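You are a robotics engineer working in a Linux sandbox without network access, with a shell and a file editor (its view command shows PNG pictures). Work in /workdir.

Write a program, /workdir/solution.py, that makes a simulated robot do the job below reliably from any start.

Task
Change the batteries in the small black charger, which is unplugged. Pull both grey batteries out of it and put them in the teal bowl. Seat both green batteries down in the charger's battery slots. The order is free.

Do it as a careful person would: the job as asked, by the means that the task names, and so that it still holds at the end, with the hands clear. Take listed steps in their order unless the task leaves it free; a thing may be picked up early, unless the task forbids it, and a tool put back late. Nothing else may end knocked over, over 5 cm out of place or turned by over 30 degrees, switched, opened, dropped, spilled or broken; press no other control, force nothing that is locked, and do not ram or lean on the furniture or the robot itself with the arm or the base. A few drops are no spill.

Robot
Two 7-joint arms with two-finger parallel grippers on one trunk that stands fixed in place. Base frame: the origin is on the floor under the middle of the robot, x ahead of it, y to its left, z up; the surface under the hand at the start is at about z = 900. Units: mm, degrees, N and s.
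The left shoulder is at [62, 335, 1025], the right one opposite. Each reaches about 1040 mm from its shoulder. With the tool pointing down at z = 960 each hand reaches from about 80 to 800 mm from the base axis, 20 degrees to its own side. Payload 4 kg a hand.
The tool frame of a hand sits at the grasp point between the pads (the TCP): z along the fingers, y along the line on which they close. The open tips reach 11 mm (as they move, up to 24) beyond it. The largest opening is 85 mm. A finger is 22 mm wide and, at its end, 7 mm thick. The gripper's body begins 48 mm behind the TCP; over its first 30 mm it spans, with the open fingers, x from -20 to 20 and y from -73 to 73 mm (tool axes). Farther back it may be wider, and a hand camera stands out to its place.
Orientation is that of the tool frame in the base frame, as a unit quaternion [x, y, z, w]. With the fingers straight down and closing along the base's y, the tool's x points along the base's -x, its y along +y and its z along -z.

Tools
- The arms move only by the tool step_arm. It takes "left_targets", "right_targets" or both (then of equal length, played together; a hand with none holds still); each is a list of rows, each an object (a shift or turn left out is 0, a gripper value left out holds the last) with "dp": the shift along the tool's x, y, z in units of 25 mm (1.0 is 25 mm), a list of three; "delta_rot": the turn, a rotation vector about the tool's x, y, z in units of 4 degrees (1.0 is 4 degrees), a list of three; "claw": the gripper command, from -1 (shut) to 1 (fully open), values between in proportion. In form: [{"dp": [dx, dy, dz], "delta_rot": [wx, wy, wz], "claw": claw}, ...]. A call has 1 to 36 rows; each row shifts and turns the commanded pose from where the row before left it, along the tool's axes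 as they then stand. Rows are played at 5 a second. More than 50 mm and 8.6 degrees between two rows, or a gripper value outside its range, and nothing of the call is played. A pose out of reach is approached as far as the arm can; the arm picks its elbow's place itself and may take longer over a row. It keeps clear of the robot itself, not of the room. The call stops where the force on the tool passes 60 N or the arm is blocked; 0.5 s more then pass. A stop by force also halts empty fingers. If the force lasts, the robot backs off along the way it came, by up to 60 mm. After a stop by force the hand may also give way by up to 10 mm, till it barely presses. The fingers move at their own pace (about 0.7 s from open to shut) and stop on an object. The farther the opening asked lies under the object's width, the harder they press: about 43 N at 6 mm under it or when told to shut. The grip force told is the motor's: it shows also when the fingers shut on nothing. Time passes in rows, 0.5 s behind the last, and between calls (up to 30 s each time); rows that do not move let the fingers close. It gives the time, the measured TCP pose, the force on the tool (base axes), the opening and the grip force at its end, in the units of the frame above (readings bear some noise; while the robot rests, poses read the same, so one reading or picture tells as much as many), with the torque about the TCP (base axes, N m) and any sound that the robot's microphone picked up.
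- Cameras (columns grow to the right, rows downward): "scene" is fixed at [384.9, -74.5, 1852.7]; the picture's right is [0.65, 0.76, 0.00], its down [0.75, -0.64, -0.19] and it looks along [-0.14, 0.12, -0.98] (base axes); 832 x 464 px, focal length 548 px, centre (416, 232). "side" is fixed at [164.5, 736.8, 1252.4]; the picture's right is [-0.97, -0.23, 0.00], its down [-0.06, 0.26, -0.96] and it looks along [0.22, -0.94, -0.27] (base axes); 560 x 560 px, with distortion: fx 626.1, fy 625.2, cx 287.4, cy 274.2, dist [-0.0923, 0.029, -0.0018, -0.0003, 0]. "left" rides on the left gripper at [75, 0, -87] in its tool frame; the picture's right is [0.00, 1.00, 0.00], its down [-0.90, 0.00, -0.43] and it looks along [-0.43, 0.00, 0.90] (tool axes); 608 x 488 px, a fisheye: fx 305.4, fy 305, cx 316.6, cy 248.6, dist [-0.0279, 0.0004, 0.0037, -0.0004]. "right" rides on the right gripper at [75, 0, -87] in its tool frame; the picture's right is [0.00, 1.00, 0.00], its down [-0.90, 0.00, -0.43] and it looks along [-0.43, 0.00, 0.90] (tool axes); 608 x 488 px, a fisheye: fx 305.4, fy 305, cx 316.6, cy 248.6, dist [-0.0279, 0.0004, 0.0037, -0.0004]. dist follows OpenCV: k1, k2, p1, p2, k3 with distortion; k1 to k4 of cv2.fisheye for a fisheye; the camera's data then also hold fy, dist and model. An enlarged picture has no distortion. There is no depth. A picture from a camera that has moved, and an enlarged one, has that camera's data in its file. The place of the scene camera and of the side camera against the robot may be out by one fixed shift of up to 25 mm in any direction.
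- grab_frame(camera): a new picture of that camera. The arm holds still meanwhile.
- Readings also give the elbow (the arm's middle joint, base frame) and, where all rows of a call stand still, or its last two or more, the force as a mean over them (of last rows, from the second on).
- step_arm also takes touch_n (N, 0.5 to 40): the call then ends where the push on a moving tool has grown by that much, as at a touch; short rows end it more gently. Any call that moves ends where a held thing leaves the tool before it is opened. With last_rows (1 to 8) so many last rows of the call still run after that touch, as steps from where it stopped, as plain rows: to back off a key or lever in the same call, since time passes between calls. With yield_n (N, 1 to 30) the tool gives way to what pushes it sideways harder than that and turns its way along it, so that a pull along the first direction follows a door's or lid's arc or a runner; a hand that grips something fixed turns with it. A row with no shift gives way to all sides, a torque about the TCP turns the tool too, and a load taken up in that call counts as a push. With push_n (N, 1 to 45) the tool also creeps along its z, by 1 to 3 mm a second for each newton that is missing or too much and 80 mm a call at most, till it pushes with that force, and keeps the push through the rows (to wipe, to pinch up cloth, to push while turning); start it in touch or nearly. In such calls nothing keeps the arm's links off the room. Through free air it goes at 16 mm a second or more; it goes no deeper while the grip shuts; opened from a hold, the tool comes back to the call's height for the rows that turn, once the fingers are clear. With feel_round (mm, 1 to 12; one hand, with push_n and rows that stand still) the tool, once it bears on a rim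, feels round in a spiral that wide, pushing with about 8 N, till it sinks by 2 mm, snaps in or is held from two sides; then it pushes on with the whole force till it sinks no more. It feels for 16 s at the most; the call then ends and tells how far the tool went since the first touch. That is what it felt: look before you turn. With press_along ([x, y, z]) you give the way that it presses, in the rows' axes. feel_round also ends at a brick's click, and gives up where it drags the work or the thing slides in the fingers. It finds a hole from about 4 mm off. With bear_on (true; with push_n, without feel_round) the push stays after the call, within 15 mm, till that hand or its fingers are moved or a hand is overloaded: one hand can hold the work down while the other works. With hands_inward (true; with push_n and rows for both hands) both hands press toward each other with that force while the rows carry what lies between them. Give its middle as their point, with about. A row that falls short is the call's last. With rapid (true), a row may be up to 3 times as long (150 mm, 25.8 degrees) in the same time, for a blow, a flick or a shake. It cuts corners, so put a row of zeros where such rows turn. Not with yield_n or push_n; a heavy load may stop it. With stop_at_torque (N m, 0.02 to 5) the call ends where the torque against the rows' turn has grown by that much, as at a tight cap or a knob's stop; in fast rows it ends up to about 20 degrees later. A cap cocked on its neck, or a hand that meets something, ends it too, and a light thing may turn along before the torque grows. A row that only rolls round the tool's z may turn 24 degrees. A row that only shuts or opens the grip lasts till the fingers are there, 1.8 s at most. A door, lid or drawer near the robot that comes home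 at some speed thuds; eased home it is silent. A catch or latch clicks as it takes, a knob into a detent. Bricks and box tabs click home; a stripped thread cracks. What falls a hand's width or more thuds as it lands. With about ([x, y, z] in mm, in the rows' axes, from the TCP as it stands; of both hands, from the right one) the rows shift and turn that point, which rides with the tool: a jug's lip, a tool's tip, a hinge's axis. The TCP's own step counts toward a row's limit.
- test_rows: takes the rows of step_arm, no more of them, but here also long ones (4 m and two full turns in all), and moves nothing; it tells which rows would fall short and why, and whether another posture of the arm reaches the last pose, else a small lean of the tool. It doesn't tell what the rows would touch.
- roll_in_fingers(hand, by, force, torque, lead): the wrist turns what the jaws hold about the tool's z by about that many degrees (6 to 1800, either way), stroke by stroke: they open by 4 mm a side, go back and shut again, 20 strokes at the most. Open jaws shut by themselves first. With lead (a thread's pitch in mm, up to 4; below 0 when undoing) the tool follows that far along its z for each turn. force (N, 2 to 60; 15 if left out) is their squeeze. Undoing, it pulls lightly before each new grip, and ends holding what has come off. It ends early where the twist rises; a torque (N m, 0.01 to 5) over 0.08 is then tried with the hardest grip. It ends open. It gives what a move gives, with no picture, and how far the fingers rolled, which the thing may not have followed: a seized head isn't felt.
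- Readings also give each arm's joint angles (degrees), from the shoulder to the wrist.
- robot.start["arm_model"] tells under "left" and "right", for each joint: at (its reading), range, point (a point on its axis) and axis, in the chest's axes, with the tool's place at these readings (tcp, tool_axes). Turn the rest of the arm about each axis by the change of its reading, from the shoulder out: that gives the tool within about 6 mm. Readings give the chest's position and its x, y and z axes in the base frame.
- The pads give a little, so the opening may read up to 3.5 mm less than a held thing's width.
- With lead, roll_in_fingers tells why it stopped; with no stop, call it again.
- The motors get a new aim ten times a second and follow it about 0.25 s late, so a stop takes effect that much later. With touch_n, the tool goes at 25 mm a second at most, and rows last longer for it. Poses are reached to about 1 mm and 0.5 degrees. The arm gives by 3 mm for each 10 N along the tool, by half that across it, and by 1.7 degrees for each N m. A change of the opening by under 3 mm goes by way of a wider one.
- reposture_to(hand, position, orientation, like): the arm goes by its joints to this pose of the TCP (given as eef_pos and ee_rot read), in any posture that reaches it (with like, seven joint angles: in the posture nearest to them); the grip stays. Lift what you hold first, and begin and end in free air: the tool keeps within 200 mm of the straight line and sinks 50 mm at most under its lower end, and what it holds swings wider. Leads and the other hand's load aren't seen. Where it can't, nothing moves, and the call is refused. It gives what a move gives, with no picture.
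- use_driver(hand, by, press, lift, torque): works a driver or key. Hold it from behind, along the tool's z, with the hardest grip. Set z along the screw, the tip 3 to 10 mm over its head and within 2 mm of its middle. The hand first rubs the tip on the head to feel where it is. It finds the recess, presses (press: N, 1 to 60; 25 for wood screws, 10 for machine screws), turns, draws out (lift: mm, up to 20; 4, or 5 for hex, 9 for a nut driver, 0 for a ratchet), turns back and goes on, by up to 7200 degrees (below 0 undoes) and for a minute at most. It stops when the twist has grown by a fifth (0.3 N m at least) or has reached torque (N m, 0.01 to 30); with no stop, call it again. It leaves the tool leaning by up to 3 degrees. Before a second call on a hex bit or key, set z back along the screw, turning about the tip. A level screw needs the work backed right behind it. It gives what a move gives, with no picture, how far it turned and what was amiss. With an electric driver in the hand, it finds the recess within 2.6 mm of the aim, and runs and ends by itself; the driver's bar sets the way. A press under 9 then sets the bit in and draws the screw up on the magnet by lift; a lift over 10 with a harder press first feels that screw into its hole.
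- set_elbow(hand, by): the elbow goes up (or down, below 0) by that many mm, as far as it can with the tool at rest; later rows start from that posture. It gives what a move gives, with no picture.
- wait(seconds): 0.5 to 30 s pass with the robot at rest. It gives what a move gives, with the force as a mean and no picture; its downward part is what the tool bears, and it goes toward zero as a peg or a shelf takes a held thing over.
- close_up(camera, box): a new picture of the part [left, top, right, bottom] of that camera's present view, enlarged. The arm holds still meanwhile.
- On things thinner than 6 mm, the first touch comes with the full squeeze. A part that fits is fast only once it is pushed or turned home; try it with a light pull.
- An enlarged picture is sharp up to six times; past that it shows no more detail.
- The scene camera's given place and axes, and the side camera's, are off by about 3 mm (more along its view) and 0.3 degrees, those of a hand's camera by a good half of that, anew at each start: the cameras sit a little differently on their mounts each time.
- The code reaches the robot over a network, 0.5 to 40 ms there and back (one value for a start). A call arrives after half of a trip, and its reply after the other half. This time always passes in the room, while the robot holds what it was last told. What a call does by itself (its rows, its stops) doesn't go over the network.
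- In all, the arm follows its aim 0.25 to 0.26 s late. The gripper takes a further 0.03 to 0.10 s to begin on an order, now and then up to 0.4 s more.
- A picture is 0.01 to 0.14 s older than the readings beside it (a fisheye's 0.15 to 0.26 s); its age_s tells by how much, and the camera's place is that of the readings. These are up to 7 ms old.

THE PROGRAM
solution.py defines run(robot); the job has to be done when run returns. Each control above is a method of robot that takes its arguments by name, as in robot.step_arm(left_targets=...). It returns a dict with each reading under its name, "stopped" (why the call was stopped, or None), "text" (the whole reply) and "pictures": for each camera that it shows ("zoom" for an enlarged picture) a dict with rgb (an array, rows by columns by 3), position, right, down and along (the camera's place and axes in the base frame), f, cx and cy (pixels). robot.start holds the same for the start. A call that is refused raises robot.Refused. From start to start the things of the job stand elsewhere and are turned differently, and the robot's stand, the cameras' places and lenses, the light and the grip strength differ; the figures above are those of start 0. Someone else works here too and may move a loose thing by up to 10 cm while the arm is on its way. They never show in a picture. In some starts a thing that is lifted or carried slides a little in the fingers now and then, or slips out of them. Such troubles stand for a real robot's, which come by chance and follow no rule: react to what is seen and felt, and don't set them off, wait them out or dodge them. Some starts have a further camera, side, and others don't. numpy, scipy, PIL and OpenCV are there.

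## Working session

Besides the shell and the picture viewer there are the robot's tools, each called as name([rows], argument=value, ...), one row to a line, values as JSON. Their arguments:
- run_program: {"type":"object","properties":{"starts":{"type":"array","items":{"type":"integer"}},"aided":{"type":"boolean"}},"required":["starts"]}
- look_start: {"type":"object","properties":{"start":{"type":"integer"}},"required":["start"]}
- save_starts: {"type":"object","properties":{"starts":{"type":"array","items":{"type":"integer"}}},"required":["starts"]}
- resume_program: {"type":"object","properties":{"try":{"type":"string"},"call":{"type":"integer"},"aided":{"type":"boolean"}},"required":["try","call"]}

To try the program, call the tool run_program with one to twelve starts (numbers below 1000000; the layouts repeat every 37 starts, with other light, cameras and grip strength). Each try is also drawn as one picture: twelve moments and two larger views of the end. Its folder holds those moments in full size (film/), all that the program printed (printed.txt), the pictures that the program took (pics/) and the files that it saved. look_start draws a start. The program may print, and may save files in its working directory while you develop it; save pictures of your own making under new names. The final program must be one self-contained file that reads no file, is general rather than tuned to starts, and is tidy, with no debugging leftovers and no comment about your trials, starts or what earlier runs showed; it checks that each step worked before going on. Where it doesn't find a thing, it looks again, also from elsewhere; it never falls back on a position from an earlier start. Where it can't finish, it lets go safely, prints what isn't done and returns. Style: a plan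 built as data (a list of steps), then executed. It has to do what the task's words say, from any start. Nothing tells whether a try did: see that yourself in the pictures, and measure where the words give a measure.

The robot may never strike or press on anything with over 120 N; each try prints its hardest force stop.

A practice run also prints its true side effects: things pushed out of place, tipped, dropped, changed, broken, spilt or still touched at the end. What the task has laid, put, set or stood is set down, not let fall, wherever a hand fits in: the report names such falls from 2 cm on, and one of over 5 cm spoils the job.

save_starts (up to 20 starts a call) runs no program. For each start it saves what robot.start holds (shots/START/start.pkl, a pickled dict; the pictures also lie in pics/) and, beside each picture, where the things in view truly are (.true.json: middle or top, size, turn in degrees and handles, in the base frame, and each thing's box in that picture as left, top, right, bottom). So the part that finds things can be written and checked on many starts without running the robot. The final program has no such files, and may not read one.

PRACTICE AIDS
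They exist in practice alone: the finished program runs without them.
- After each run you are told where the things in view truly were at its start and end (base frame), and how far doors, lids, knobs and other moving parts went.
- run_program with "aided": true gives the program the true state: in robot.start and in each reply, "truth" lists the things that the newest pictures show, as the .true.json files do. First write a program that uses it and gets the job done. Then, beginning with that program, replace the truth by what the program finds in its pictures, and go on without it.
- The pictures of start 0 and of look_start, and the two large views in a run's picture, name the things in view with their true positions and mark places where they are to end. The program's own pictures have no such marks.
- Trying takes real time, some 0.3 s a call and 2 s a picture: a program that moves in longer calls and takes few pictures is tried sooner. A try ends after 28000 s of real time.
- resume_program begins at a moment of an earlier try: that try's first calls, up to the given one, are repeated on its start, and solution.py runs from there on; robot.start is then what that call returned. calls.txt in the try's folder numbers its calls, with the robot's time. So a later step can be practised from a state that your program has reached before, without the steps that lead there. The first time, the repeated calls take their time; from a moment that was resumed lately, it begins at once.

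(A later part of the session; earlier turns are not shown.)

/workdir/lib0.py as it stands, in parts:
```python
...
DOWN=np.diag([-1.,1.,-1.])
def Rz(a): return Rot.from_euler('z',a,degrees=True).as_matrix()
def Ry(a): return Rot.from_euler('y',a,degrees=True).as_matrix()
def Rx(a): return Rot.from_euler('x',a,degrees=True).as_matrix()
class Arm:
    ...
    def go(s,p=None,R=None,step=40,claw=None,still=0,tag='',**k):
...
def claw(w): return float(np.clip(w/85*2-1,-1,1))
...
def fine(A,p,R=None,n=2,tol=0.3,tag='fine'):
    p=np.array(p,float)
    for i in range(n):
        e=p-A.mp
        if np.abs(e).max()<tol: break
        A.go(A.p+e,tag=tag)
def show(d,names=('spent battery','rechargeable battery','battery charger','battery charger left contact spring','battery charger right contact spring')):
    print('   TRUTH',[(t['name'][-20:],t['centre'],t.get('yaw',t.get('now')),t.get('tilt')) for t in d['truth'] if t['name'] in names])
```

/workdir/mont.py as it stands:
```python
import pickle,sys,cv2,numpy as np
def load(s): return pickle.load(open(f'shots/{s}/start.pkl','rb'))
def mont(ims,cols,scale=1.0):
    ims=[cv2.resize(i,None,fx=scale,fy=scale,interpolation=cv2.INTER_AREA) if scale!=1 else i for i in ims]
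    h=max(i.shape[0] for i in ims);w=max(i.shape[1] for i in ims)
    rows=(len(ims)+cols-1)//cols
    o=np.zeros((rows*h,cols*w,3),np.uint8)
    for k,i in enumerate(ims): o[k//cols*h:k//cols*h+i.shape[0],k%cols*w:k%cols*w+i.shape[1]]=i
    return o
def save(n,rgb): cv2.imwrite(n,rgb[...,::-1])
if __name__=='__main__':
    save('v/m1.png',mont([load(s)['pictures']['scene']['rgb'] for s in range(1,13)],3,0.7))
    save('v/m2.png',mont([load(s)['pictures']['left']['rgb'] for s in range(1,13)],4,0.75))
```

```bash
cd /workdir; sed -e "s/('rechargeable battery', [^)]*), //g" runs/004_start0/printed.txt | cut -c1-330; ls runs/004_start0/pics | grep png; python3 -c "
import glob,cv2
from mont import *
fs=sorted(glob.glob('runs/004_start0/pics/*zoom.png'))
print(fs)
cv2.imwrite('v/m1.png',mont([cv2.imread(f) for f in fs],4,0.75))
"
```

```text
 left t 2.0 cmd [496. 219. 980.] at [496.3 219.8 981.5] rot [0.  0.2 0. ] F [0.4 0.2 0.4] T [-0.01  0.    0.04] w 85.4 g 0.0 stop None 
 left t 3.2 cmd [420. 219. 960.] at [419.9 218.7 961.8] rot [ 0.  -0.1  0. ] F [0.  0.1 1. ] T [0.01 0.04 0.03] w 85.4 g 0.1 stop None 
 left t 4.9 cmd [ 380.  300. 1100.] at [ 380.   301.5 1099.8] rot [-0.1 -0.1  0. ] F [-0.4  0.4  0. ] T [-0.01 -0.02  0.03] w 85.4 g 0.0 stop None 
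 right t 6.2 cmd [ 480. -100. 1000.] at [ 479.5  -99.6 1000.1] rot [-0.1  0.2 -0.1] F [ 0.1  0.4 -0.1] T [-0.01 -0.02  0.02] w 17.1 g 0.1 stop None 
 right t 7.2 cmd [ 480. -100.  935.] at [ 480.8 -100.   935.4] rot [ 0.   0.1 -0.1] F [0.4 0.2 0.9] T [-0.06  0.    0.  ] w 17.1 g 0.0 stop None 
touch17 right t 9.2 cmd [ 480. -100.  915.] at [ 480.  -100.6  924.2] rot [ 0.   0.1 -0.1] F [ 0.1 -0.8  0.9] T [-0.01 -0.01  0.02] w 17.1 g 0.2 stop stopped in row 8 (right hand): the force on the tool changed by as much as was asked; the commanded pose now lies on the row's line, as far along as the tool got 
 right t 10.5 cmd [ 480. -100.  940.] at [480.6 -99.8 939. ] rot [0. 0. 0.] F [-0.2 -0.1 -0.1] T [ 0.02 -0.02 -0.01] w 0.1 g 32.9 stop None 
touch0 right t 13.2 cmd [ 480. -100.  915.] at [480.3 -99.7 923.9] rot [0. 0. 0.] F [-0.4  0.8  0.6] T [ 0.02 -0.01  0.02] w 0.1 g 33.6 stop stopped in row 10 (right hand): the force on the tool changed by as much as was asked; the commanded pose now lies on the row's line, as far along as the tool got 
 right t 14.7 cmd [ 480. -100.  990.] at [479.2 -99.4 989.5] rot [0. 0. 0.] F [ 0.5 -0.7  0.1] T [ 0.   -0.01  0.03] w 16.8 g 0.1 stop None 
 right t 16.1 cmd [587.  18. 990.] at [584.6  16.7 990. ] rot [-0.1  0.1  0. ] F [-1.   0.1  0. ] T [-0.02 -0.01 -0.01] w 16.8 g 0.0 stop None 
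 right t 16.8 cmd [587.  18. 968.] at [585.9  16.5 969.4] rot [0. 0. 0.] F [0.9 0.  0.2] T [ 0.01 -0.02  0.02] w 16.8 g 0.0 stop None 
fine right t 17.5 cmd [588.1  19.5 966.6] at [586.9  18.5 967.2] rot [0.  0.1 0. ] F [ 0.6  0.  -0.1] T [-0.01  0.03  0.  ] w 16.8 g 0.1 stop None 
fine right t 18.3 cmd [588.2  19.  967.4] at [586.9  18.3 967.4] rot [0. 0. 0.] F [-0.3  0.   0.3] T [-0.04  0.   -0.02] w 16.8 g 0.2 stop None 
fine right t 19.0 cmd [588.3  18.7 968. ] at [587.   18.4 968.3] rot [0. 0. 0.] F [-0.4 -0.8  0.6] T [ 0.01 -0.03  0.  ] w 16.8 g 0.1 stop None 
down right t 21.6 cmd [588.3  18.7 952. ] at [587.6  18.5 955.1] rot [0.  0.1 0. ] F [ 0.1 -0.4  0.5] T [ 0.01 -0.01  0.01] w 16.8 g 0.1 stop stopped in row 8 (right hand): the force on the tool changed by as much as was asked; the commanded pose now lies on the row's line, as far along as the tool got 
   TRUTH [('spent battery', [587.0, 18.0, 932.0], 90.0, 0), ('spent battery', [587.0, 42.0, 931.0], 90.0, 3), ('right contact spring', [615.0, 17.0, 928.0], 0.9, None), ('battery charger', [580.0, 30.0, 916.0], -90.0, 0), (' left contact spring', [615.0, 43.0, 928.0], 1.0, None)]
grip right t 23.5 cmd [587.6  18.5 955.1] at [587.4  20.  955.6] rot [0. 0. 0.] F [ 0.7 -0.8  1.3] T [-0.02  0.02  0.01] w 12.9 g 42.9 stop None 
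   TRUTH [('spent battery', [586.0, 20.0, 931.0], 90.0, 7), ('spent battery', [586.0, 42.0, 931.0], 90.0, 2), ('right contact spring', [615.0, 17.0, 928.0], 0.9, None), (' left contact spring', [615.0, 43.0, 928.0], 0.9, None), ('battery charger', [580.0, 30.0, 916.0], -90.0, 0)]
pull right t 24.7 cmd [587.6  18.5 957.1] at [587.2  20.  956. ] rot [-0.1  0.   0. ] F [-1.3  0.3 -1.9] T [0.01 0.01 0.05] w 12.3 g 42.9 stop None 
   TRUTH [('spent battery', [586.0, 20.0, 931.0], 90.0, 5), ('spent battery', [586.0, 42.0, 931.0], 90.0, 3), ('right contact spring', [614.0, 17.0, 928.0], 0.9, None), (' left contact spring', [614.0, 43.0, 928.0], 0.9, None), ('battery charger', [580.0, 30.0, 916.0], -90.0, 0)]
pull right t 25.9 cmd [587.6  18.5 959.1] at [587.3  20.2 958.2] rot [0. 0. 0.] F [-0.8 -0.4 -1.9] T [-0.01  0.02  0.  ] w 12.3 g 42.7 stop None 
   TRUTH [('spent battery', [586.0, 20.0, 933.0], 90.0, 5), ('spent battery', [586.0, 43.0, 932.0], 90.0, 1), ('right contact spring', [614.0, 17.0, 930.0], 1.0, None), (' left contact spring', [614.0, 43.0, 929.0], 0.9, None), ('battery charger', [580.0, 30.0, 917.0], -90.0, 2)]
pull right t 27.0 cmd [587.6  18.5 961.1] at [587.3  20.2 959.7] rot [0. 0. 0.] F [-1.1 -0.7 -0.6] T [-0.03  0.01 -0.02] w 12.3 g 42.7 stop None 
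   TRUTH [('spent battery', [586.0, 20.0, 935.0], 90.0, 5), ('spent battery', [586.0, 43.0, 932.0], 90.0, 1), ('right contact spring', [614.0, 17.0, 931.0], 1.0, None), (' left contact spring', [614.0, 43.0, 930.0], 0.9, None), ('battery charger', [580.0, 30.0, 918.0], -90.0, 3)]
pull right t 28.1 cmd [587.6  18.5 963.1] at [587.   19.6 962.4] rot [0. 0. 0.] F [ 0.6  0.  -1.5] T [ 0.04  0.01 -0.03] w 12.3 g 42.7 stop None 
   TRUTH [('spent battery', [586.0, 20.0, 937.0], 90.0, 4), ('spent battery', [586.0, 42.0, 933.0], 90.0, 3), ('right contact spring', [614.0, 17.0, 934.0], 1.0, None), (' left contact spring', [614.0, 43.0, 931.0], 0.9, None), ('battery charger', [580.0, 29.0, 920.0], -90.0, 6)]
pull right t 29.2 cmd [587.6  18.5 965.1] at [587.1  19.9 964.6] rot [-0.  -0.1 -0. ] F [-0.5  0.1 -2.1] T [-0.01 -0.01  0.03] w 12.3 g 43.2 stop None 
   TRUTH [('spent battery', [586.0, 20.0, 940.0], 90.0, 4), ('spent battery', [586.0, 42.0, 934.0], 90.0, 6), ('right contact spring', [614.0, 17.0, 936.0], 1.0, None), ('battery charger', [580.0, 28.0, 921.0], -90.0, 8), (' left contact spring', [614.0, 43.0, 932.0], 0.9, None)]
pull right t 30.4 cmd [587.6  18.5 967.1] at [587.4  20.  966. ] rot [-0.  -0.1 -0. ] F [ 0.4  0.8 -2.3] T [ 0.04  0.   -0.01] w 12.3 g 42.5 stop None 
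   TRUTH [('spent battery', [586.0, 20.0, 941.0], 90.0, 4), ('spent battery', [586.0, 42.0, 935.0], 90.0, 7), ('right contact spring', [614.0, 17.0, 937.0], 1.0, None), ('battery charger', [580.0, 28.0, 922.0], -90.0, 10), (' left contact spring', [614.0, 43.0, 932.0], 0.9, None)]
pull right t 31.5 cmd [587.6  18.5 969.1] at [587.9  18.7 968.6] rot [-0.  -0.1 -0. ] F [-0.1 -0.6 -1.4] T [0.01 0.02 0.  ] w 12.3 g 42.3 stop None 
   TRUTH [('spent battery', [587.0, 19.0, 943.0], 90.0, 4), ('spent battery', [587.0, 41.0, 936.0], 90.0, 9), ('right contact spring', [615.0, 16.0, 938.0], 1.0, None), ('battery charger', [581.0, 26.0, 923.0], -90.0, 12), (' left contact spring', [615.0, 42.0, 933.0], 0.9, None)]
pull right t 32.6 cmd [587.6  18.5 971.1] at [587.9  19.  969.8] rot [0. 0. 0.] F [-0.4 -0.6 -1.7] T [0.04 0.01 0.01] w 12.3 g 42.7 stop None 
   TRUTH [('spent battery', [587.0, 19.0, 945.0], 90.0, 4), ('spent battery', [587.0, 41.0, 936.0], 90.0, 11), ('right contact spring', [615.0, 16.0, 939.0], 1.0, None), ('battery charger', [581.0, 26.0, 924.0], -90.0, 13), (' left contact spring', [615.0, 42.0, 933.0], 0.9, None)]
   TRUTH [('spent battery', [587.0, 19.0, 945.0], 90.0, 4), ('spent battery', [587.0, 41.0, 936.0], 90.0, 11), ('right contact spring', [615.0, 16.0, 939.0], 1.0, None), ('battery charger', [581.0, 26.0, 924.0], -90.0, 13), (' left contact spring', [615.0, 42.0, 933.0], 0.9, None)]
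 right t 33.4 cmd [587.6  18.5 991.1] at [587.3  18.8 990.6] rot [0. 0. 0.] F [-0.1 -0.9 -2. ] T [ 0.01 -0.04  0.  ] w 12.3 g 42.9 stop None 
   TRUTH [('spent battery', [586.0, 19.0, 965.0], 90.0, 4), ('spent battery', [585.0, 40.0, 931.0], 90.0, 3), ('right contact spring', [612.0, 15.0, 928.0], -0.0, None), (' left contact spring', [613.0, 41.0, 928.0], 0.9, None), ('battery charger', [579.0, 28.0, 916.0], -90.0, 0)]
   TRUTH [('spent battery', [586.0, 19.0, 965.0], 90.0, 4), ('spent battery', [585.0, 40.0, 931.0], 90.0, 3), ('right contact spring', [612.0, 15.0, 928.0], -0.0, None), (' left contact spring', [613.0, 41.0, 928.0], 0.9, None), ('battery charger', [579.0, 28.0, 916.0], -90.0, 0)]
000_left.png
000_right.png
000_scene.png
000_side.png
002_left.png
003_zoom.png
005_zoom.png
009_right.png
013_right.png
023_right.png
024_zoom.png
026_zoom.png
029_zoom.png
039_zoom.png
041_zoom.png
042_zoom.png
['runs/004_start0/pics/003_zoom.png', 'runs/004_start0/pics/005_zoom.png', 'runs/004_start0/pics/024_zoom.png', 'runs/004_start0/pics/026_zoom.png', 'runs/004_start0/pics/029_zoom.png', 'runs/004_start0/pics/039_zoom.png', 'runs/004_start0/pics/041_zoom.png', 'runs/004_start0/pics/042_zoom.png']
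```

View /workdir/v/m1.png

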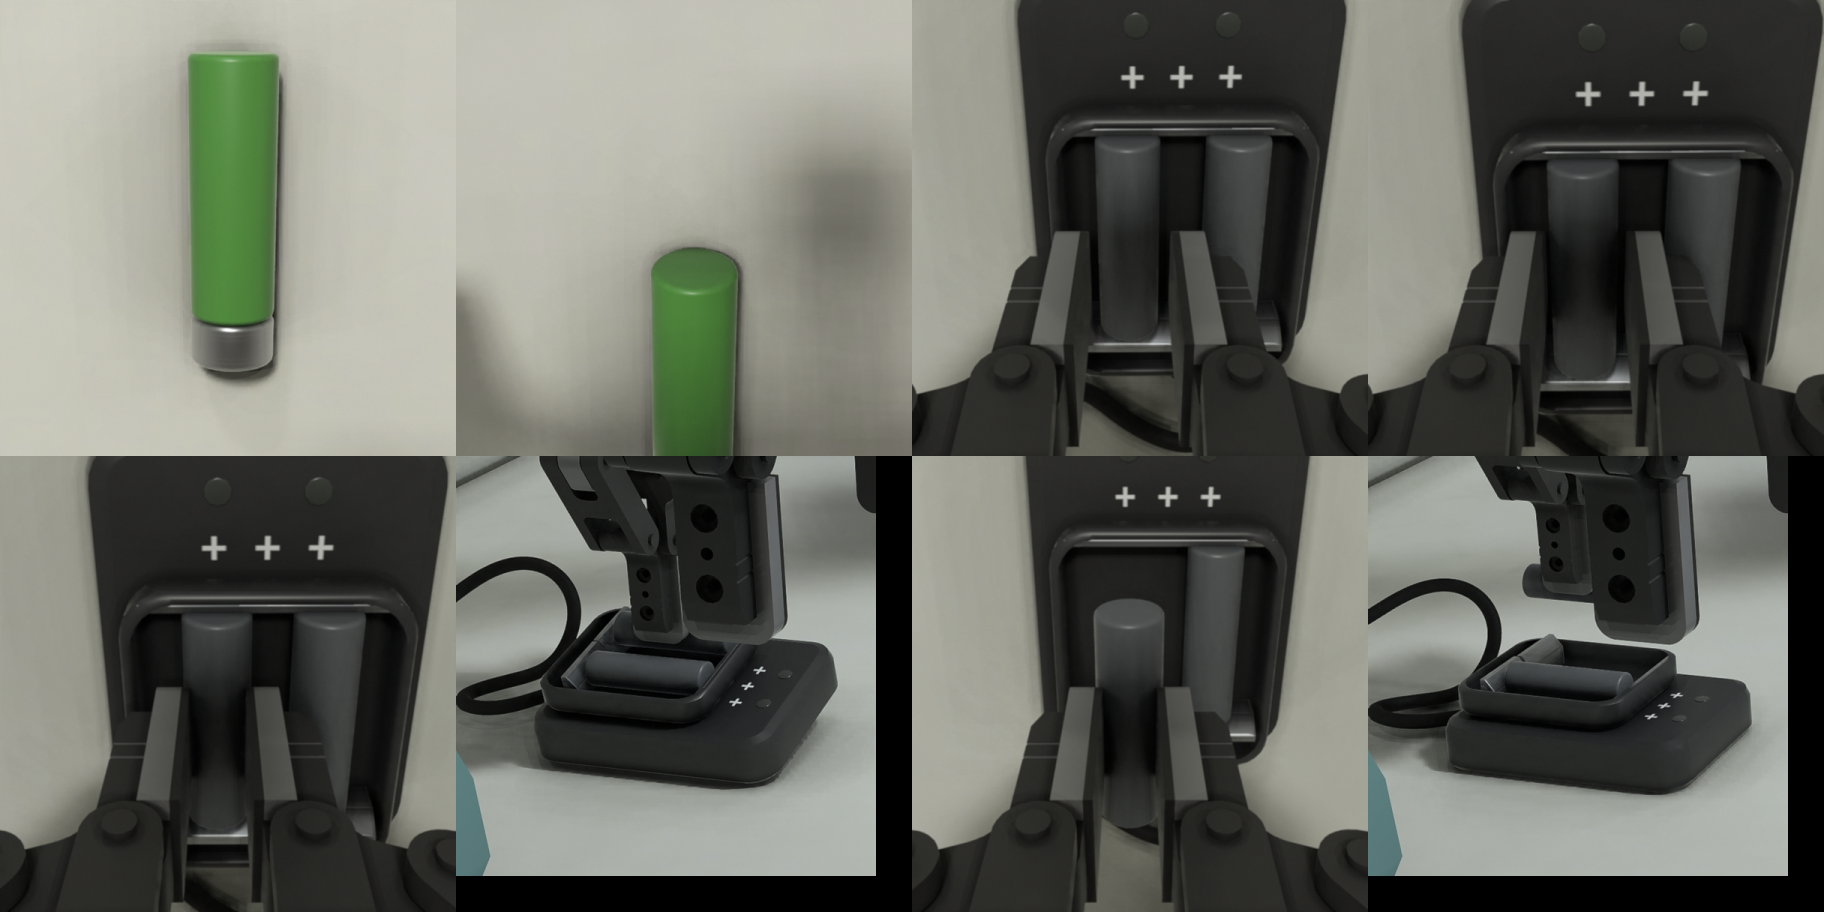

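```bash
cd /workdir; cat >> lib0.py <<'E'
def proj(c,P):
    v=np.atleast_2d(P)-c['position'];x=v@c['right'];y=v@c['down'];z=v@c['along']
    if c.get('model')=='fisheye':
        r=np.hypot(x,y)+1e-9;t=np.arctan2(r,z);k=c['dist'];td=t*(1+k[0]*t**2+k[1]*t**4+k[2]*t**6+k[3]*t**8)
        return np.c_[c['cx']+c['f']*td*x/r,c['cy']+c['fy']*td*y/r]
    return np.c_[c['cx']+c['f']*x/z,c['cy']+c['f']*y/z]
def zoom(A,P,half):
    c0=A.r.start['pictures'][A.side]
    c=dict(c0,position=A.mp+A.mR@[75,0,-87],right=A.mR@[0,1,0],down=A.mR@[-.9024,0,-.4308],along=A.mR@[-.4308,0,.9024])
    u,v=proj(c,np.array(P,float))[0]
    return A.r.close_up(camera=A.side,box=[int(u-half),int(v-half),int(u+half),int(v+half)])
def pivot(A,pt,ang,n=1,dz=0,**k):
    pt=np.array(pt,float);Q=Ry(ang)
    return A.go(pt+Q@(A.p-pt)+[0,0,dz],Q@A.R,**k)
NM=('spent battery','battery charger','battery charger left contact spring','battery charger right contact spring')
E
cat > body.py <<'E'
def run(robot):
    L=Arm(robot,'left');A=Arm(robot,'right')
    L.go([456+60,219,1100]);L.go([456+60,219,1000],Ry(25)@DOWN); zoom(L,[475,219,907],50)
    L.go([440,219,1100],DOWN)
    L.go([440,219,1000],Rz(90)@DOWN)
    L.go([440,219-10,950]); zoom(L,[456,219,907],80)
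    L.go([440,219,1100]);L.go([380,300,1100],DOWN)
    A.go([587,18,1020],claw=claw(17))
    for y,ang in ((18,-3),(42,3)):
        A.go([587,y,968],DOWN,claw=claw(17));fine(A,[587,y,968],n=2)
        d=A.go(A.p+[0,0,-13],touch_n=6,step=2,tag='down',still=2)
        d=zoom(A,[587,30,932],100);show(d,NM)
        d=A.go(claw=-1,still=3,tag='grip');show(d,NM)
        d=A.go(A.p+[0,0,-6],touch_n=6,step=2,tag='sink');show(d,NM)
        d=robot.close_up(camera='side',box=[50,290,170,400])
        pt=np.array([587+(-25 if ang<0 else 25),y,921.])
        for i in range(7):
            d=pivot(A,pt,ang,still=2,tag='pivot');show(d,NM)
        d=robot.close_up(camera='side',box=[50,290,170,400])
        d=A.go(A.p+[0,0,5],still=2);show(d,NM)
        d=A.go(A.p+[0,0,5],still=2);show(d,NM)
        d=A.go(A.p+[0,0,40]);show(d,NM)
        A.go([340,-133+(y-30),1020],DOWN)
        A.go([340,-133+(y-30),950])
        d=A.go(A.p+[0,0,-25],touch_n=3,step=2,tag='bowl');show(d,NM)
        d=A.go(claw=claw(22),still=3)
        d=A.go(A.p+[0,0,80]);show(d,NM)
        A.go([587,30,1020])
    A.go([587,30,980],claw=1);zoom(A,[587,30,925],100)
    A.go([655,30,980]);zoom(A,[587,30,925],100)
    A.go([587,30,1000])
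    A.go([587,20,965],Rz(-90)@DOWN);zoom(A,[587,30,925],110)
    A.go([587,-20,975],Rx(30)@Rz(-90)@DOWN);zoom(A,[587,30,925],110)
    A.go([587,-20,1020],Rz(-90)@DOWN)
    A.go([587,30,975],Rz(-180)@DOWN);zoom(A,[587,30,925],110)
    d=robot.close_up(camera='side',box=[50,290,170,400])
E
cat lib0.py body.py > solution.py
```

```text
(no output)
```

run_program(starts=[0], aided=true)

```text
start 0: the program ran to its end; ended at 89 s after 73 calls; force stops 1, the hardest at 73 N; side effects: teal baby bowl was pushed out of place; picture: runs/005_start0/film.png
truly, at the start (base frame, mm): spent battery middle [587.0, 18.0, 932.0], turned 90.0 degrees; teal baby bowl middle [340.0, -133.0, 921.0], turned -40.0 degrees; spent battery middle [587.0, 42.0, 932.0], turned 90.0 degrees; rechargeable battery middle [342.0, 225.0, 907.0], turned 90.0 degrees; battery charger bay top [587.0, 30.0, 921.0], turned -90.0 degrees; rechargeable battery middle [456.0, 219.0, 907.0], turned 90.0 degrees; empty drink can middle [400.0, -270.0, 957.0], turned 90.0 degrees; battery charger right contact spring middle [615.0, 17.0, 928.0], slid to 0.9 (shut 0.0, open 4.0); battery charger middle [580.0, 30.0, 916.0], turned -90.0 degrees; battery charger left contact spring middle [615.0, 43.0, 928.0], slid to 0.9 (shut 0.0, open 4.0); can crusher lever middle [588.0, -450.0, 1153.0], turned to 50.0 degrees (shut -8.0, open 50.0); battery charger cord middle [674.0, 14.0, 922.0]; iron heat dial middle [640.0, 285.0, 979.0], turned to 0.0 degrees (shut 0.0, open 270.0); iron middle [640.0, 300.0, 976.0], turned -90.0 degrees; battery charger plug middle [760.0, 30.0, 921.0], turned -90.0 degrees; dog unit drawer middle [491.0, -321.0, 756.0], slid to 0.0 (shut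 0.0, open 400.0)
truly, at the end (base frame, mm): spent battery middle [287.0, -170.0, 911.0], turned -76.0 degrees; teal baby bowl middle [284.0, -180.0, 921.0], turned -25.0 degrees; spent battery middle [334.0, -119.0, 907.0], turned 90.0 degrees; rechargeable battery middle [342.0, 225.0, 907.0], turned 90.0 degrees; battery charger bay top [586.0, 30.0, 921.0], turned -90.0 degrees; rechargeable battery middle [456.0, 219.0, 907.0], turned 90.0 degrees; battery charger left contact spring middle [613.0, 42.0, 928.0], slid to -0.0 (shut 0.0, open 4.0); battery charger right contact spring middle [613.0, 16.0, 928.0], slid to -0.0 (shut 0.0, open 4.0); battery charger middle [580.0, 30.0, 916.0], turned -90.0 degrees; battery charger cord middle [673.0, 13.0, 922.0]; battery charger plug middle [760.0, 30.0, 921.0], turned -89.0 degrees; iron heat dial middle [640.0, 285.0, 979.0], turned to 0.0 degrees (shut 0.0, open 270.0); iron middle [640.0, 300.0, 976.0], turned -90.0 degrees; nappy unit top drawer middle [492.0, 254.0, 758.0], slid to 0.0 (shut 0.0, open 400.0); empty drink can middle [400.0, -270.0, 957.0], turned 90.0 degrees; face flannel middle [604.0, 499.0, 901.0]
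truly, parts that move: battery charger right contact spring slides from 0 (shut) to 4 (open) mm: 0.9 at the start, -0 to 1.4 on the way, -0 at the end; battery charger left contact spring slides from 0 (shut) to 4 (open) mm: 0.9 at the start, -0 to 1.3 on the way, -0 at the end; can crusher lever turns from -8 (shut) to 50 (open) degrees: 50 at the start, 50 to 50 on the way, 50 at the end; iron heat dial turns from 0 (shut) to 270 (open) degrees: 0 at the start, 0 to 0 on the way, 0 at the end; dog unit drawer slides from 0 (shut) to 400 (open) mm: 0 at the start, 0 to 0 on the way, 0 at the end; nappy unit top drawer slides from 0 (shut) to 400 (open) mm: 0 at the start, 0 to 0 on the way, 0 at the end
row 2 (right hand): the force on the tool passed its limit at 73 N (the readings are from after the stop); the commanded pose is now the measured one 
bowl right t 72.7 cmd [ 335.6 -118.7  904. ] at [ 335.4 -119.2  926. ] rot [ 0.1 -0.   0. ] F [0.6 0.9 0.6] T [ 0.   -0.01  0.01] w 13.4 g 42.8 stop stopped in row 4 (right hand): the force on the tool changed by as much as was asked; the commanded pose now lies on the row's line, as far along as the tool got 
   TRUTH [('spent battery', [287.0, -170.0, 911.0], -76.0, 152), ('spent battery', [334.0, -119.0, 907.0], 90.0, 12), ('battery charger', [580.0, 30.0, 916.0], -90.0, 0), ('right contact spring', [613.0, 16.0, 928.0], -0.0, None), (' left contact spring', [613.0, 42.0, 928.0], -0.0, None)]
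 right t 74.2 cmd [ 335.4 -119.2  926. ] at [ 335.4 -119.2  926. ] rot [0. 0. 0.] F [ 0.9 -0.1  0.2] T [-0.03  0.01 -0.02] w 22.7 g 0.0 stop None 
 right t 75.1 cmd [ 335.4 -119.2 1006. ] at [ 335.5 -120.1 1006.3] rot [ 0.1 -0.1  0. ] F [-0.8  0.5 -0.5] T [ 0.02 -0.02 -0.02] w 22.7 g 0.1 stop None 
   TRUTH [('spent battery', [287.0, -170.0, 911.0], -76.0, 152), ('spent battery', [334.0, -119.0, 907.0], 90.0, 15), ('battery charger', [580.0, 30.0, 916.0], -90.0, 0), ('right contact spring', [613.0, 16.0, 928.0], -0.0, None), (' left contact spring', [613.0, 42.0, 928.0], -0.0, None)]
 right t 77.2 cmd [ 587.   30. 1020.] at [ 587.5   29.6 1021.1] rot [-0.1  0.2 -0. ] F [0.3 0.4 0.9] T [-0.01  0.01 -0.02] w 22.7 g 0.0 stop None 
 right t 78.5 cmd [587.  30. 980.] at [585.8  30.3 981.1] rot [-0.1 -0.5 -0. ] F [0.6 0.9 0.8] T [ 0.02 -0.02  0.04] w 85.1 g 0.1 stop None 
 right t 79.5 cmd [655.  30. 980.] at [655.1  30.4 981.3] rot [-0.  -0.2  0.1] F [-0.2  0.5  0.6] T [-0.02 -0.03  0.03] w 85.1 g 0.1 stop None 
 right t 80.4 cmd [ 587.   30. 1000.] at [ 587.2   30.3 1001.3] rot [-0.  -0.6 -0. ] F [ 0.  -0.1  0.4] T [0.   0.01 0.02] w 85.1 g 0.0 stop None 
 right t 83.4 cmd [587.  20. 965.] at [587.1  20.4 965.6] rot [-0.3 -0.3  0.2] F [-0.2  0.5 -0.3] T [ 0.02 -0.02  0.01] w 85.1 g 0.1 stop None 
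 right t 84.9 cmd [587. -20. 975.] at [587.4 -18.6 976.3] rot [-0.3 -0.4  0.2] F [-0.9  0.1  0.3] T [-0.01  0.    0.01] w 85.1 g 0.1 stop None 
 right t 86.3 cmd [ 587.  -20. 1020.] at [ 587.3  -19.6 1022. ] rot [ 0.  -0.2  0.2] F [-0.1 -0.3 -0.6] T [0.   0.03 0.04] w 85.1 g 0.0 stop None 
 right t 89.2 cmd [587.  30. 975.] at [587.4  31.7 976.1] rot [-0.2 -0.1  0.2] F [ 0.1 -0.1  0.7] T [0.02 0.   0.  ] w 85.1 g 0.1 stop None
```

```bash
cd /workdir; cat > pp.sh <<'E'
sed -e "s/('rechargeable battery', [^)]*), //g" -e "s/stopped in row/ROW/; s/(right hand): the force on the tool changed by as much as was asked.*/touch/; s/(left hand): the force on the tool changed by as much as was asked.*/touch/; s/spent battery/sp/g; s/battery charger/ch/g; s/ contact spring/S/g; s/stop None//; s/\.0,/,/g; s/\.0\]/]/g; s/, None//g; s/'//g; s/  */ /g" $1 | cut -c1-260
E
bash pp.sh runs/005_start0/printed.txt | head -112;  python3 -c "
import glob,cv2
from mont import *
fs=sorted(glob.glob('runs/005_start0/pics/*zoom.png'))
print(fs)
cv2.imwrite('v/m1.png',mont([cv2.imread(f) for f in fs[:8]],4,0.75))
cv2.imwrite('v/m2.png',mont([cv2.imread(f) for f in fs[8:]],3,1))
"
```

```text
 left t 2.0 cmd [ 516. 219. 1100.] at [ 514.9 219.6 1100.1] rot [0. 0.1 0. ] F [-0.1 -0.2 -0.4] T [0.02 0.01 0. ] w 85.4 g 0.0 
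 left t 3.3 cmd [ 516. 219. 1000.] at [ 515.1 219.5 1000.8] rot [ 0.1 -0. -0. ] F [-0.5 -0.3 -0.3] T [-0.02 0. 0. ] w 85.4 g 0.0 
 left t 4.9 cmd [ 440. 219. 1100.] at [ 439.1 219.6 1098.1] rot [-0.2 0. 0.1] F [ 0.2 0.4 -0.4] T [-0.04 0.02 0.02] w 85.4 g 0.0 
 left t 8.1 cmd [ 440. 219. 1000.] at [438.9 219.9 999.2] rot [-0.1 -0.1 0. ] F [ 0.6 -0.5 -0.1] T [ 0. -0.02 0. ] w 85.4 g 0.0 
 left t 9.0 cmd [440. 209. 950.] at [440.5 209.1 949.6] rot [-0.2 0. 0. ] F [ 0. 0.5 -0.3] T [ 0.03 0.03 -0.03] w 85.4 g 0.1 
 left t 10.4 cmd [ 440. 219. 1100.] at [ 439.2 218.3 1100.2] rot [-0.2 -0.2 0. ] F [-0.8 -0.1 -0.3] T [ 0. 0.02 -0.02] w 85.4 g 0.1 
 left t 13.4 cmd [ 380. 300. 1100.] at [ 380. 299.8 1099.7] rot [ 0. -0.1 0. ] F [ 1.3 -0.3 -0.5] T [-0.02 0. 0. ] w 85.4 g 0.1 
 right t 15.4 cmd [ 587. 18. 1020.] at [ 587.9 17.8 1019. ] rot [ 0. 0.2 -0.1] F [-0.6 1.4 0.3] T [-0.05 -0.01 0. ] w 17.2 g 0.1 
 right t 16.3 cmd [587. 18. 968.] at [587. 17.9 967.5] rot [ 0. 0.1 -0.1] F [0. 0.5 0.8] T [ 0. 0. -0.01] w 17.2 g 0.1 
fine right t 17.0 cmd [587. 18.1 968.5] at [587.1 18. 967.3] rot [0.1 0.1 0. ] F [0. 0. 0.5] T [-0.03 0. -0.02] w 17.2 g 0.1 
fine right t 17.8 cmd [586.9 18.1 969.2] at [586.5 17.7 968.6] rot [0.1 0.1 0. ] F [0.1 0.2 0.1] T [ 0.01 -0.01 -0.01] w 17.2 g 0.0 
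down right t 20.1 cmd [586.9 18.1 956.2] at [586.4 17.3 955.9] rot [ 0.1 0.1 -0.1] F [ 0. 0.2 -0.5] T [ 0. -0.01 -0.03] w 17.2 g 0.2 
 TRUTH [(sp, [587, 18, 932], 90, 0), (sp, [587, 42, 932], 90, 0), (rightS, [615, 17, 928], 0.9), (ch, [580, 30, 916], -90, 0), ( leftS, [615, 43, 928], 0.9)]
grip right t 21.7 cmd [586.9 18.1 956.2] at [586.3 17.3 955.8] rot [0.1 0.1 0. ] F [-0.2 0. 0.6] T [-0.01 0.03 0.01] w 13.1 g 42.8 
 TRUTH [(sp, [587, 17, 932], 90, 1), (sp, [586, 42, 932], 90, 0), (rightS, [615, 17, 928], 1), (ch, [580, 30, 916], -90, 0), ( leftS, [615, 43, 928], 0.9)]
sink right t 23.0 cmd [586.9 18.1 950.2] at [586.6 17.7 954.8] rot [0.1 0. 0. ] F [ 0.1 -0.5 -0.4] T [ 0.01 -0.01 0. ] w 13.1 g 42.4 stop ROW 3 touch
 TRUTH [(sp, [587, 18, 931], 90, 1), (sp, [587, 42, 932], 90, 0), (rightS, [615, 17, 928], 0.9), (ch, [580, 30, 916], -90, 0), ( leftS, [615, 43, 928], 0.9)]
pivot right t 24.2 cmd [584.8 17.7 956. ] at [584. 17.8 956.1] rot [0.1 0.3 0. ] F [-0.2 1.5 0.9] T [0.07 0.03 0.02] w 13.1 g 42.7 
 TRUTH [(sp, [586, 18, 932], 90, 3), (sp, [586, 42, 932], 90, 0), (rightS, [614, 17, 928], 1.2), (ch, [579, 30, 916], -90, 0), ( leftS, [614, 43, 928], 0.9)]
pivot right t 25.3 cmd [582.9 17.7 957.2] at [582.7 18.2 957.3] rot [-0.2 -0.1 -0. ] F [ 0.7 -0.9 0.4] T [ 0. 0.01 -0.02] w 13.1 g 42.7 
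 TRUTH [(sp, [586, 18, 934], 90, 6), (sp, [586, 42, 932], 90, 0), (rightS, [614, 17, 928], 1.4), (ch, [580, 30, 916], -90, 0), ( leftS, [614, 43, 928], 0.9)]
pivot right t 26.4 cmd [581. 17.7 958.2] at [581.2 17.9 958.6] rot [-0.1 -0.1 -0. ] F [ 0.6 -0.1 2.5] T [ 0.01 -0.03 0.02] w 13.1 g 42.7 
 TRUTH [(sp, [585, 18, 935], 90, 9), (sp, [585, 42, 932], 90, 0), (rightS, [613, 17, 928], 0.1), (ch, [579, 30, 916], -90, 0), ( leftS, [613, 43, 928], 0.9)]
pivot right t 27.6 cmd [579. 17.7 959.2] at [578.5 18.4 959.4] rot [-0.2 0.1 -0. ] F [1.4 0.9 2.3] T [0.02 0. 0. ] w 13.1 g 42.9 
 TRUTH [(sp, [584, 18, 936], 90, 12), (sp, [584, 42, 932], 90, 0), (rightS, [611, 17, 928], -0), (ch, [578, 30, 916], -90, 0), ( leftS, [612, 43, 928], 0.9)]
pivot right t 28.7 cmd [577. 17.7 960. ] at [576.2 18.6 960.1] rot [ 0. 0.3 -0.1] F [ 1.1 -0.6 3. ] T [ 0.01 0.05 -0.01] w 13.1 g 42.2 
 TRUTH [(sp, [582, 19, 937], 90, 15), (sp, [583, 42, 932], 90, 0), (rightS, [610, 17, 928], -0), (ch, [577, 30, 916], -90, 0), ( leftS, [611, 43, 928], 0.9)]
pivot right t 29.8 cmd [575. 17.7 960.7] at [575. 18.8 960.8] rot [-0.2 0.2 -0.1] F [-0.2 0.2 2.7] T [0.04 0.04 0.01] w 12.9 g 42.4 
 TRUTH [(sp, [583, 19, 938], 90, 18), (sp, [583, 42, 932], 90, 0), (rightS, [610, 17, 928], -0), (ch, [577, 30, 916], -90, 0), ( leftS, [611, 43, 928], 0.9)]
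pivot right t 31.0 cmd [572.9 17.7 961.4] at [572.8 18.7 961.6] rot [ 0.1 0.1 -0.1] F [ 0.5 -0.2 2.3] T [ 0. 0. -0.02] w 12.9 g 42.6 
 TRUTH [(sp, [582, 18, 939], 90, 21), (sp, [583, 42, 932], 90, 0), (rightS, [610, 17, 928], -0), (ch, [577, 30, 916], -90, 0), ( leftS, [611, 43, 928], 0.9)]
 right t 32.1 cmd [572.9 17.7 966.4] at [572.4 17.7 965.5] rot [ 0.1 0.2 -0.1] F [ 0.7 -0.5 0.8] T [ 0.01 -0.01 -0.02] w 12.9 g 42.4 
 TRUTH [(sp, [581, 18, 943], 90, 21), (sp, [582, 42, 932], 90, 0), (rightS, [610, 17, 928], -0), (ch, [576, 30, 916], -90, 0), ( leftS, [611, 43, 928], 0.9)]
 right t 33.3 cmd [572.9 17.7 971.4] at [572.3 18. 970.5] rot [ 0.1 0.1 -0.1] F [-0.3 -0.1 -0.5] T [ 0.02 0. -0.03] w 12.9 g 43.0 
 TRUTH [(sp, [581, 18, 948], 90, 21), (sp, [582, 42, 932], 90, 0), (rightS, [610, 17, 928], -0), (ch, [576, 30, 916], -90, 0), ( leftS, [611, 43, 928], 0.9)]
 right t 34.0 cmd [ 572.9 17.7 1011.4] at [ 572.1 16.8 1008.5] rot [-0.2 0.2 -0.1] F [ 0.6 -0.8 -0.5] T [ 0.04 -0.03 0. ] w 12.9 g 42.4 
 TRUTH [(sp, [581, 17, 986], 90, 21), (sp, [582, 42, 932], 90, 0), (rightS, [610, 17, 928], -0), ( leftS, [611, 43, 928], 0.9), (ch, [576, 30, 916], -90, 0)]
 right t 36.1 cmd [ 340. -145. 1020.] at [ 340.3 -146.3 1019.2] rot [ 0. -0.2 0. ] F [-1.1 -0.3 0.8] T [ 0.01 -0.02 0.01] w 12.9 g 43.3 
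 right t 37.1 cmd [ 340. -145. 950.] at [ 342.6 -145.4 950.4] rot [-0.1 -0.1 0.1] F [-0.5 -0.2 0. ] T [-0.02 0. 0.02] w 12.9 g 42.2 
bowl right t 39.5 cmd [ 340. -145. 925.] at [ 340.5 -145.5 934.7] rot [-0.2 -0.1 0. ] F [-0.5 0.3 0.4] T [ 0.03 -0.02 0.02] w 12.9 g 42.8 stop ROW 9 touch
 TRUTH [(sp, [341, -146, 911], 90, 1), (sp, [582, 42, 932], 90, 0), (ch, [576, 30, 916], -90, 0), (rightS, [610, 17, 928], -0), ( leftS, [611, 43, 928], 0.9)]
 right t 41.0 cmd [ 340.5 -145.5 934.7] at [ 340.5 -145.5 934.6] rot [-0. 0.1 -0. ] F [-0.3 0. 0.4] T [-0.01 0. 0.01] w 21.7 g 0.1 
 right t 41.9 cmd [ 340.5 -145.5 1014.7] at [ 338.6 -145.9 1015.1] rot [ 0.1 -0.1 0. ] F [ 0.5 0.9 -0.1] T [-0.02 0. 0.01] w 21.7 g 0.0 
 TRUTH [(sp, [341, -150, 911], 90, 45), (sp, [582, 42, 932], 90, 0), (ch, [576, 30, 916], -90, 0), (rightS, [610, 17, 928], -0), ( leftS, [611, 43, 928], 0.9)]
 right t 44.1 cmd [ 587. 30. 1020.] at [ 587.1 30.4 1019.5] rot [ 0. 0.2 -0. ] F [ 0.3 -1. 0. ] T [-0.05 -0.05 0.01] w 21.7 g 0.1 
 right t 45.2 cmd [587. 42. 968.] at [586.2 43.2 967.3] rot [0.3 0.3 0. ] F [0.1 0.5 0.3] T [-0.03 0. 0. ] w 16.7 g 0.0 
fine right t 46.0 cmd [587.8 40.8 968.7] at [586.8 41.4 969. ] rot [0.3 0.2 0. ] F [ 0.2 1. -0.4] T [ 0.02 0.02 -0.03] w 16.7 g 0.0 
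fine right t 46.7 cmd [588. 41.4 967.7] at [588.3 41.5 968.1] rot [0.3 0.3 0. ] F [ 0.7 -0.3 0.6] T [ 0.01 0. -0.02] w 16.7 g 0.1 
down right t 49.0 cmd [588. 41.4 954.7] at [587.8 41.9 955.7] rot [0.3 0.3 0. ] F [-0.1 0.2 0.3] T [-0.03 0. 0.02] w 16.7 g 0.0 
 TRUTH [(sp, [341, -150, 911], 90, 45), (sp, [582, 42, 932], 90, 0), ( leftS, [611, 43, 928], 0.9), (rightS, [610, 17, 928], -0), (ch, [576, 30, 916], -90, 0)]
grip right t 50.6 cmd [588. 41.4 954.7] at [587.8 41.9 955.6] rot [0.3 0.2 0. ] F [ 0.4 0. -0.2] T [ 0.01 -0.01 -0.05] w 12.8 g 43.5 
 TRUTH [(sp, [341, -150, 911], 90, 45), (sp, [582, 42, 932], 90, 0), ( leftS, [611, 43, 928], 1), (rightS, [610, 17, 928], -0), (ch, [576, 30, 916], -90, 0)]
sink right t 52.0 cmd [588. 41.4 948.7] at [587.7 42. 955. ] rot [0.5 0. 0. ] F [ 0. -0.4 1. ] T [-0.01 0.02 0.02] w 12.8 g 42.8 stop ROW 3 touch
 TRUTH [(sp, [341, -150, 911], 90, 45), (sp, [582, 42, 931], 90, 0), ( leftS, [611, 43, 928], 1), (rightS, [610, 17, 928], -0), (ch, [576, 30, 916], -90, 0)]
pivot right t 53.1 cmd [589.5 42. 956.2] at [589.3 41.2 956. ] rot [-0.3 -0. 0. ] F [ 1. -0.5 0.9] T [-0.02 -0.01 -0.03] w 12.8 g 42.9 
 TRUTH [(sp, [341, -150, 911], 90, 45), (sp, [583, 41, 932], 90, 3), ( leftS, [611, 42, 928], 1.2), (rightS, [610, 16, 928], -0), (ch, [576, 29, 916], -90, 0)]
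pivot right t 54.3 cmd [591.4 42. 957.4] at [590.7 41.7 956.9] rot [-0.3 0.2 0. ] F [-0.4 0.1 -1.1] T [-0.02 -0.02 0.05] w 12.8 g 42.7 
 TRUTH [(sp, [341, -150, 911], 90, 45), (sp, [583, 42, 934], 90, 6), ( leftS, [611, 42, 928], 1.3), (rightS, [609, 16, 928], -0), (ch, [576, 29, 916], -90, 0)]
pivot right t 55.4 cmd [593.3 42. 958.4] at [592.7 41.7 958.2] rot [-0.3 -0.1 0.1] F [ 0.9 -0.1 0.2] T [0.02 0. 0.03] w 12.8 g 42.5 
 TRUTH [(sp, [341, -150, 911], 90, 45), (sp, [584, 42, 935], 90, 9), ( leftS, [613, 42, 928], -0), (rightS, [613, 16, 928], -0), (ch, [580, 30, 916], -90, 0)]
pivot right t 56.5 cmd [595.3 42. 959.3] at [592.8 41.5 958. ] rot [-0.3 -1.7 0.1] F [ 0.7 -0.3 0.3] T [ 0.01 -0.01 0. ] w 12.8 g 42.9 
 TRUTH [(sp, [341, -150, 911], 90, 45), (sp, [583, 42, 935], 90, 10), ( leftS, [613, 42, 928], -0), (rightS, [613, 16, 928], -0), (ch, [580, 30, 916], -90, 0)]
pivot right t 57.2 cmd [597.3 42. 960.1] at [593. 41.5 958. ] rot [-0.3 -4.7 0.1] F [0. 0. 0.5] T [ 0.01 0. -0.04] w 12.8 g 42.7 
 TRUTH [(sp, [341, -150, 911], 90, 45), (sp, [583, 42, 935], 90, 10), ( leftS, [613, 42, 928], -0), (rightS, [613, 16, 928], -0), (ch, [580, 30, 916], -90, 0)]
pivot right t 58.0 cmd [599.4 42. 960.8] at [593. 41.5 958. ] rot [-0.3 -7.7 0.1] F [-0.4 -0.4 0.2] T [ 0. 0. -0.02] w 12.8 g 43.3 
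 TRUTH [(sp, [341, -150, 911], 90, 45), (sp, [583, 42, 935], 90, 10), ( leftS, [613, 42, 928], -0), (rightS, [613, 16, 928], -0), (ch, [580, 30, 916], -90, 0)]
pivot right t 58.7 cmd [601.5 42. 961.5] at [593. 41.5 958. ] rot [ -0.3 -10.7 0.1] F [-1.1 -0.5 0.5] T [-0.01 0.01 0.01] w 12.8 g 42.6 
 TRUTH [(sp, [341, -150, 911], 90, 45), (sp, [583, 42, 935], 90, 10), ( leftS, [613, 42, 928], -0), (rightS, [613, 16, 928], -0), (ch, [580, 30, 916], -90, 0)]
 right t 61.9 cmd [601.5 42. 966.5] at [591.7 41.1 963.2] rot [ -0.1 -10.7 -0.1] F [-0.5 -0.7 0.1] T [-0.02 0. 0.01] w 12.8 g 42.4 
 TRUTH [(sp, [341, -150, 911], 90, 45), (sp, [582, 41, 940], 90, 10), ( leftS, [613, 42, 928], -0), (rightS, [613, 16, 928], -0), (ch, [580, 30, 916], -90, 0)]
 right t 62.7 cmd [601.5 42. 971.5] at [591.8 41.3 962.9] rot [ -0.1 -10.8 -0.1] F [ 0. -0.3 -0.5] T [ 0. -0.03 0.02] w 12.8 g 42.5 
 TRUTH [(sp, [341, -150, 911], 90, 45), (sp, [583, 42, 940], 90, 10), ( leftS, [613, 42, 928], -0), (rightS, [613, 16, 928], -0), (ch, [580, 30, 916], -90, 0)]
 right t 67.1 cmd [ 601.5 42. 1011.5] at [586.7 40.5 982.4] rot [ -0. -11.2 -0.1] F [0. 0.5 0. ] T [-0.01 -0.02 0.01] w 12.8 g 42.9 
 TRUTH [(sp, [341, -150, 911], 90, 45), (sp, [578, 41, 959], 90, 10), ( leftS, [613, 42, 928], -0), (rightS, [613, 16, 928], -0), (ch, [580, 30, 916], -90, 0)]
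 right t 70.3 cmd [ 340. -121. 1020.] at [ 327.2 -123. 937.8] rot [ 0. -11.4 -0.1] F [-0.8 0.1 0.6] T [-0.02 -0.01 -0.06] w 12.8 g 43.0 
 right t 71.3 cmd [ 340. -121. 950.] at [ 335.6 -118.7 929. ] rot [ 0.5 -11.5 -0.2] F [ 0.8 -0.3 -0.7] T [-0.04 0.07 0. ] w 13.4 g 43.1 stop ROW 2 (right hand): the force on the tool passed its limit at 73 N (the readings are from after the stop); the commande
bowl right t 72.7 cmd [ 335.6 -118.7 904. ] at [ 335.4 -119.2 926. ] rot [ 0.1 -0. 0. ] F [0.6 0.9 0.6] T [ 0. -0.01 0.01] w 13.4 g 42.8 stop ROW 4 touch
 TRUTH [(sp, [287, -170, 911], -76, 152), (sp, [334, -119, 907], 90, 12), (ch, [580, 30, 916], -90, 0), (rightS, [613, 16, 928], -0), ( leftS, [613, 42, 928], -0)]
 right t 74.2 cmd [ 335.4 -119.2 926. ] at [ 335.4 -119.2 926. ] rot [0. 0. 0.] F [ 0.9 -0.1 0.2] T [-0.03 0.01 -0.02] w 22.7 g 0.0 
 right t 75.1 cmd [ 335.4 -119.2 1006. ] at [ 335.5 -120.1 1006.3] rot [ 0.1 -0.1 0. ] F [-0.8 0.5 -0.5] T [ 0.02 -0.02 -0.02] w 22.7 g 0.1 
 TRUTH [(sp, [287, -170, 911], -76, 152), (sp, [334, -119, 907], 90, 15), (ch, [580, 30, 916], -90, 0), (rightS, [613, 16, 928], -0), ( leftS, [613, 42, 928], -0)]
 right t 77.2 cmd [ 587. 30. 1020.] at [ 587.5 29.6 1021.1] rot [-0.1 0.2 -0. ] F [0.3 0.4 0.9] T [-0.01 0.01 -0.02] w 22.7 g 0.0 
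 right t 78.5 cmd [587. 30. 980.] at [585.8 30.3 981.1] rot [-0.1 -0.5 -0. ] F [0.6 0.9 0.8] T [ 0.02 -0.02 0.04] w 85.1 g 0.1 
 right t 79.5 cmd [655. 30. 980.] at [655.1 30.4 981.3] rot [-0. -0.2 0.1] F [-0.2 0.5 0.6] T [-0.02 -0.03 0.03] w 85.1 g 0.1 
 right t 80.4 cmd [ 587. 30. 1000.] at [ 587.2 30.3 1001.3] rot [-0. -0.6 -0. ] F [ 0. -0.1 0.4] T [0. 0.01 0.02] w 85.1 g 0.0 
 right t 83.4 cmd [587. 20. 965.] at [587.1 20.4 965.6] rot [-0.3 -0.3 0.2] F [-0.2 0.5 -0.3] T [ 0.02 -0.02 0.01] w 85.1 g 0.1 
 right t 84.9 cmd [587. -20. 975.] at [587.4 -18.6 976.3] rot [-0.3 -0.4 0.2] F [-0.9 0.1 0.3] T [-0.01 0. 0.01] w 85.1 g 0.1 
 right t 86.3 cmd [ 587. -20. 1020.] at [ 587.3 -19.6 1022. ] rot [ 0. -0.2 0.2] F [-0.1 -0.3 -0.6] T [0. 0.03 0.04] w 85.1 g 0.0 
 right t 89.2 cmd [587. 30. 975.] at [587.4 31.7 976.1] rot [-0.2 -0.1 0.2] F [ 0.1 -0.1 0.7] T [0.02 0. 0. ] w 85.1 g 0.1 
['runs/005_start0/pics/003_zoom.png', 'runs/005_start0/pics/008_zoom.png', 'runs/005_start0/pics/018_zoom.png', 'runs/005_start0/pics/021_zoom.png', 'runs/005_start0/pics/031_zoom.png', 'runs/005_start0/pics/048_zoom.png', 'runs/005_start0/pics/051_zoom.png', 'runs/005_start0/pics/060_zoom.png', 'runs/005_start0/pics/075_zoom.png', 'runs/005_start0/pics/077_zoom.png', 'runs/005_start0/pics/080_zoom.png', 'runs/005_start0/pics/083_zoom.png', 'runs/005_start0/pics/086_zoom.png', 'runs/005_start0/pics/087_zoom.png']
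```

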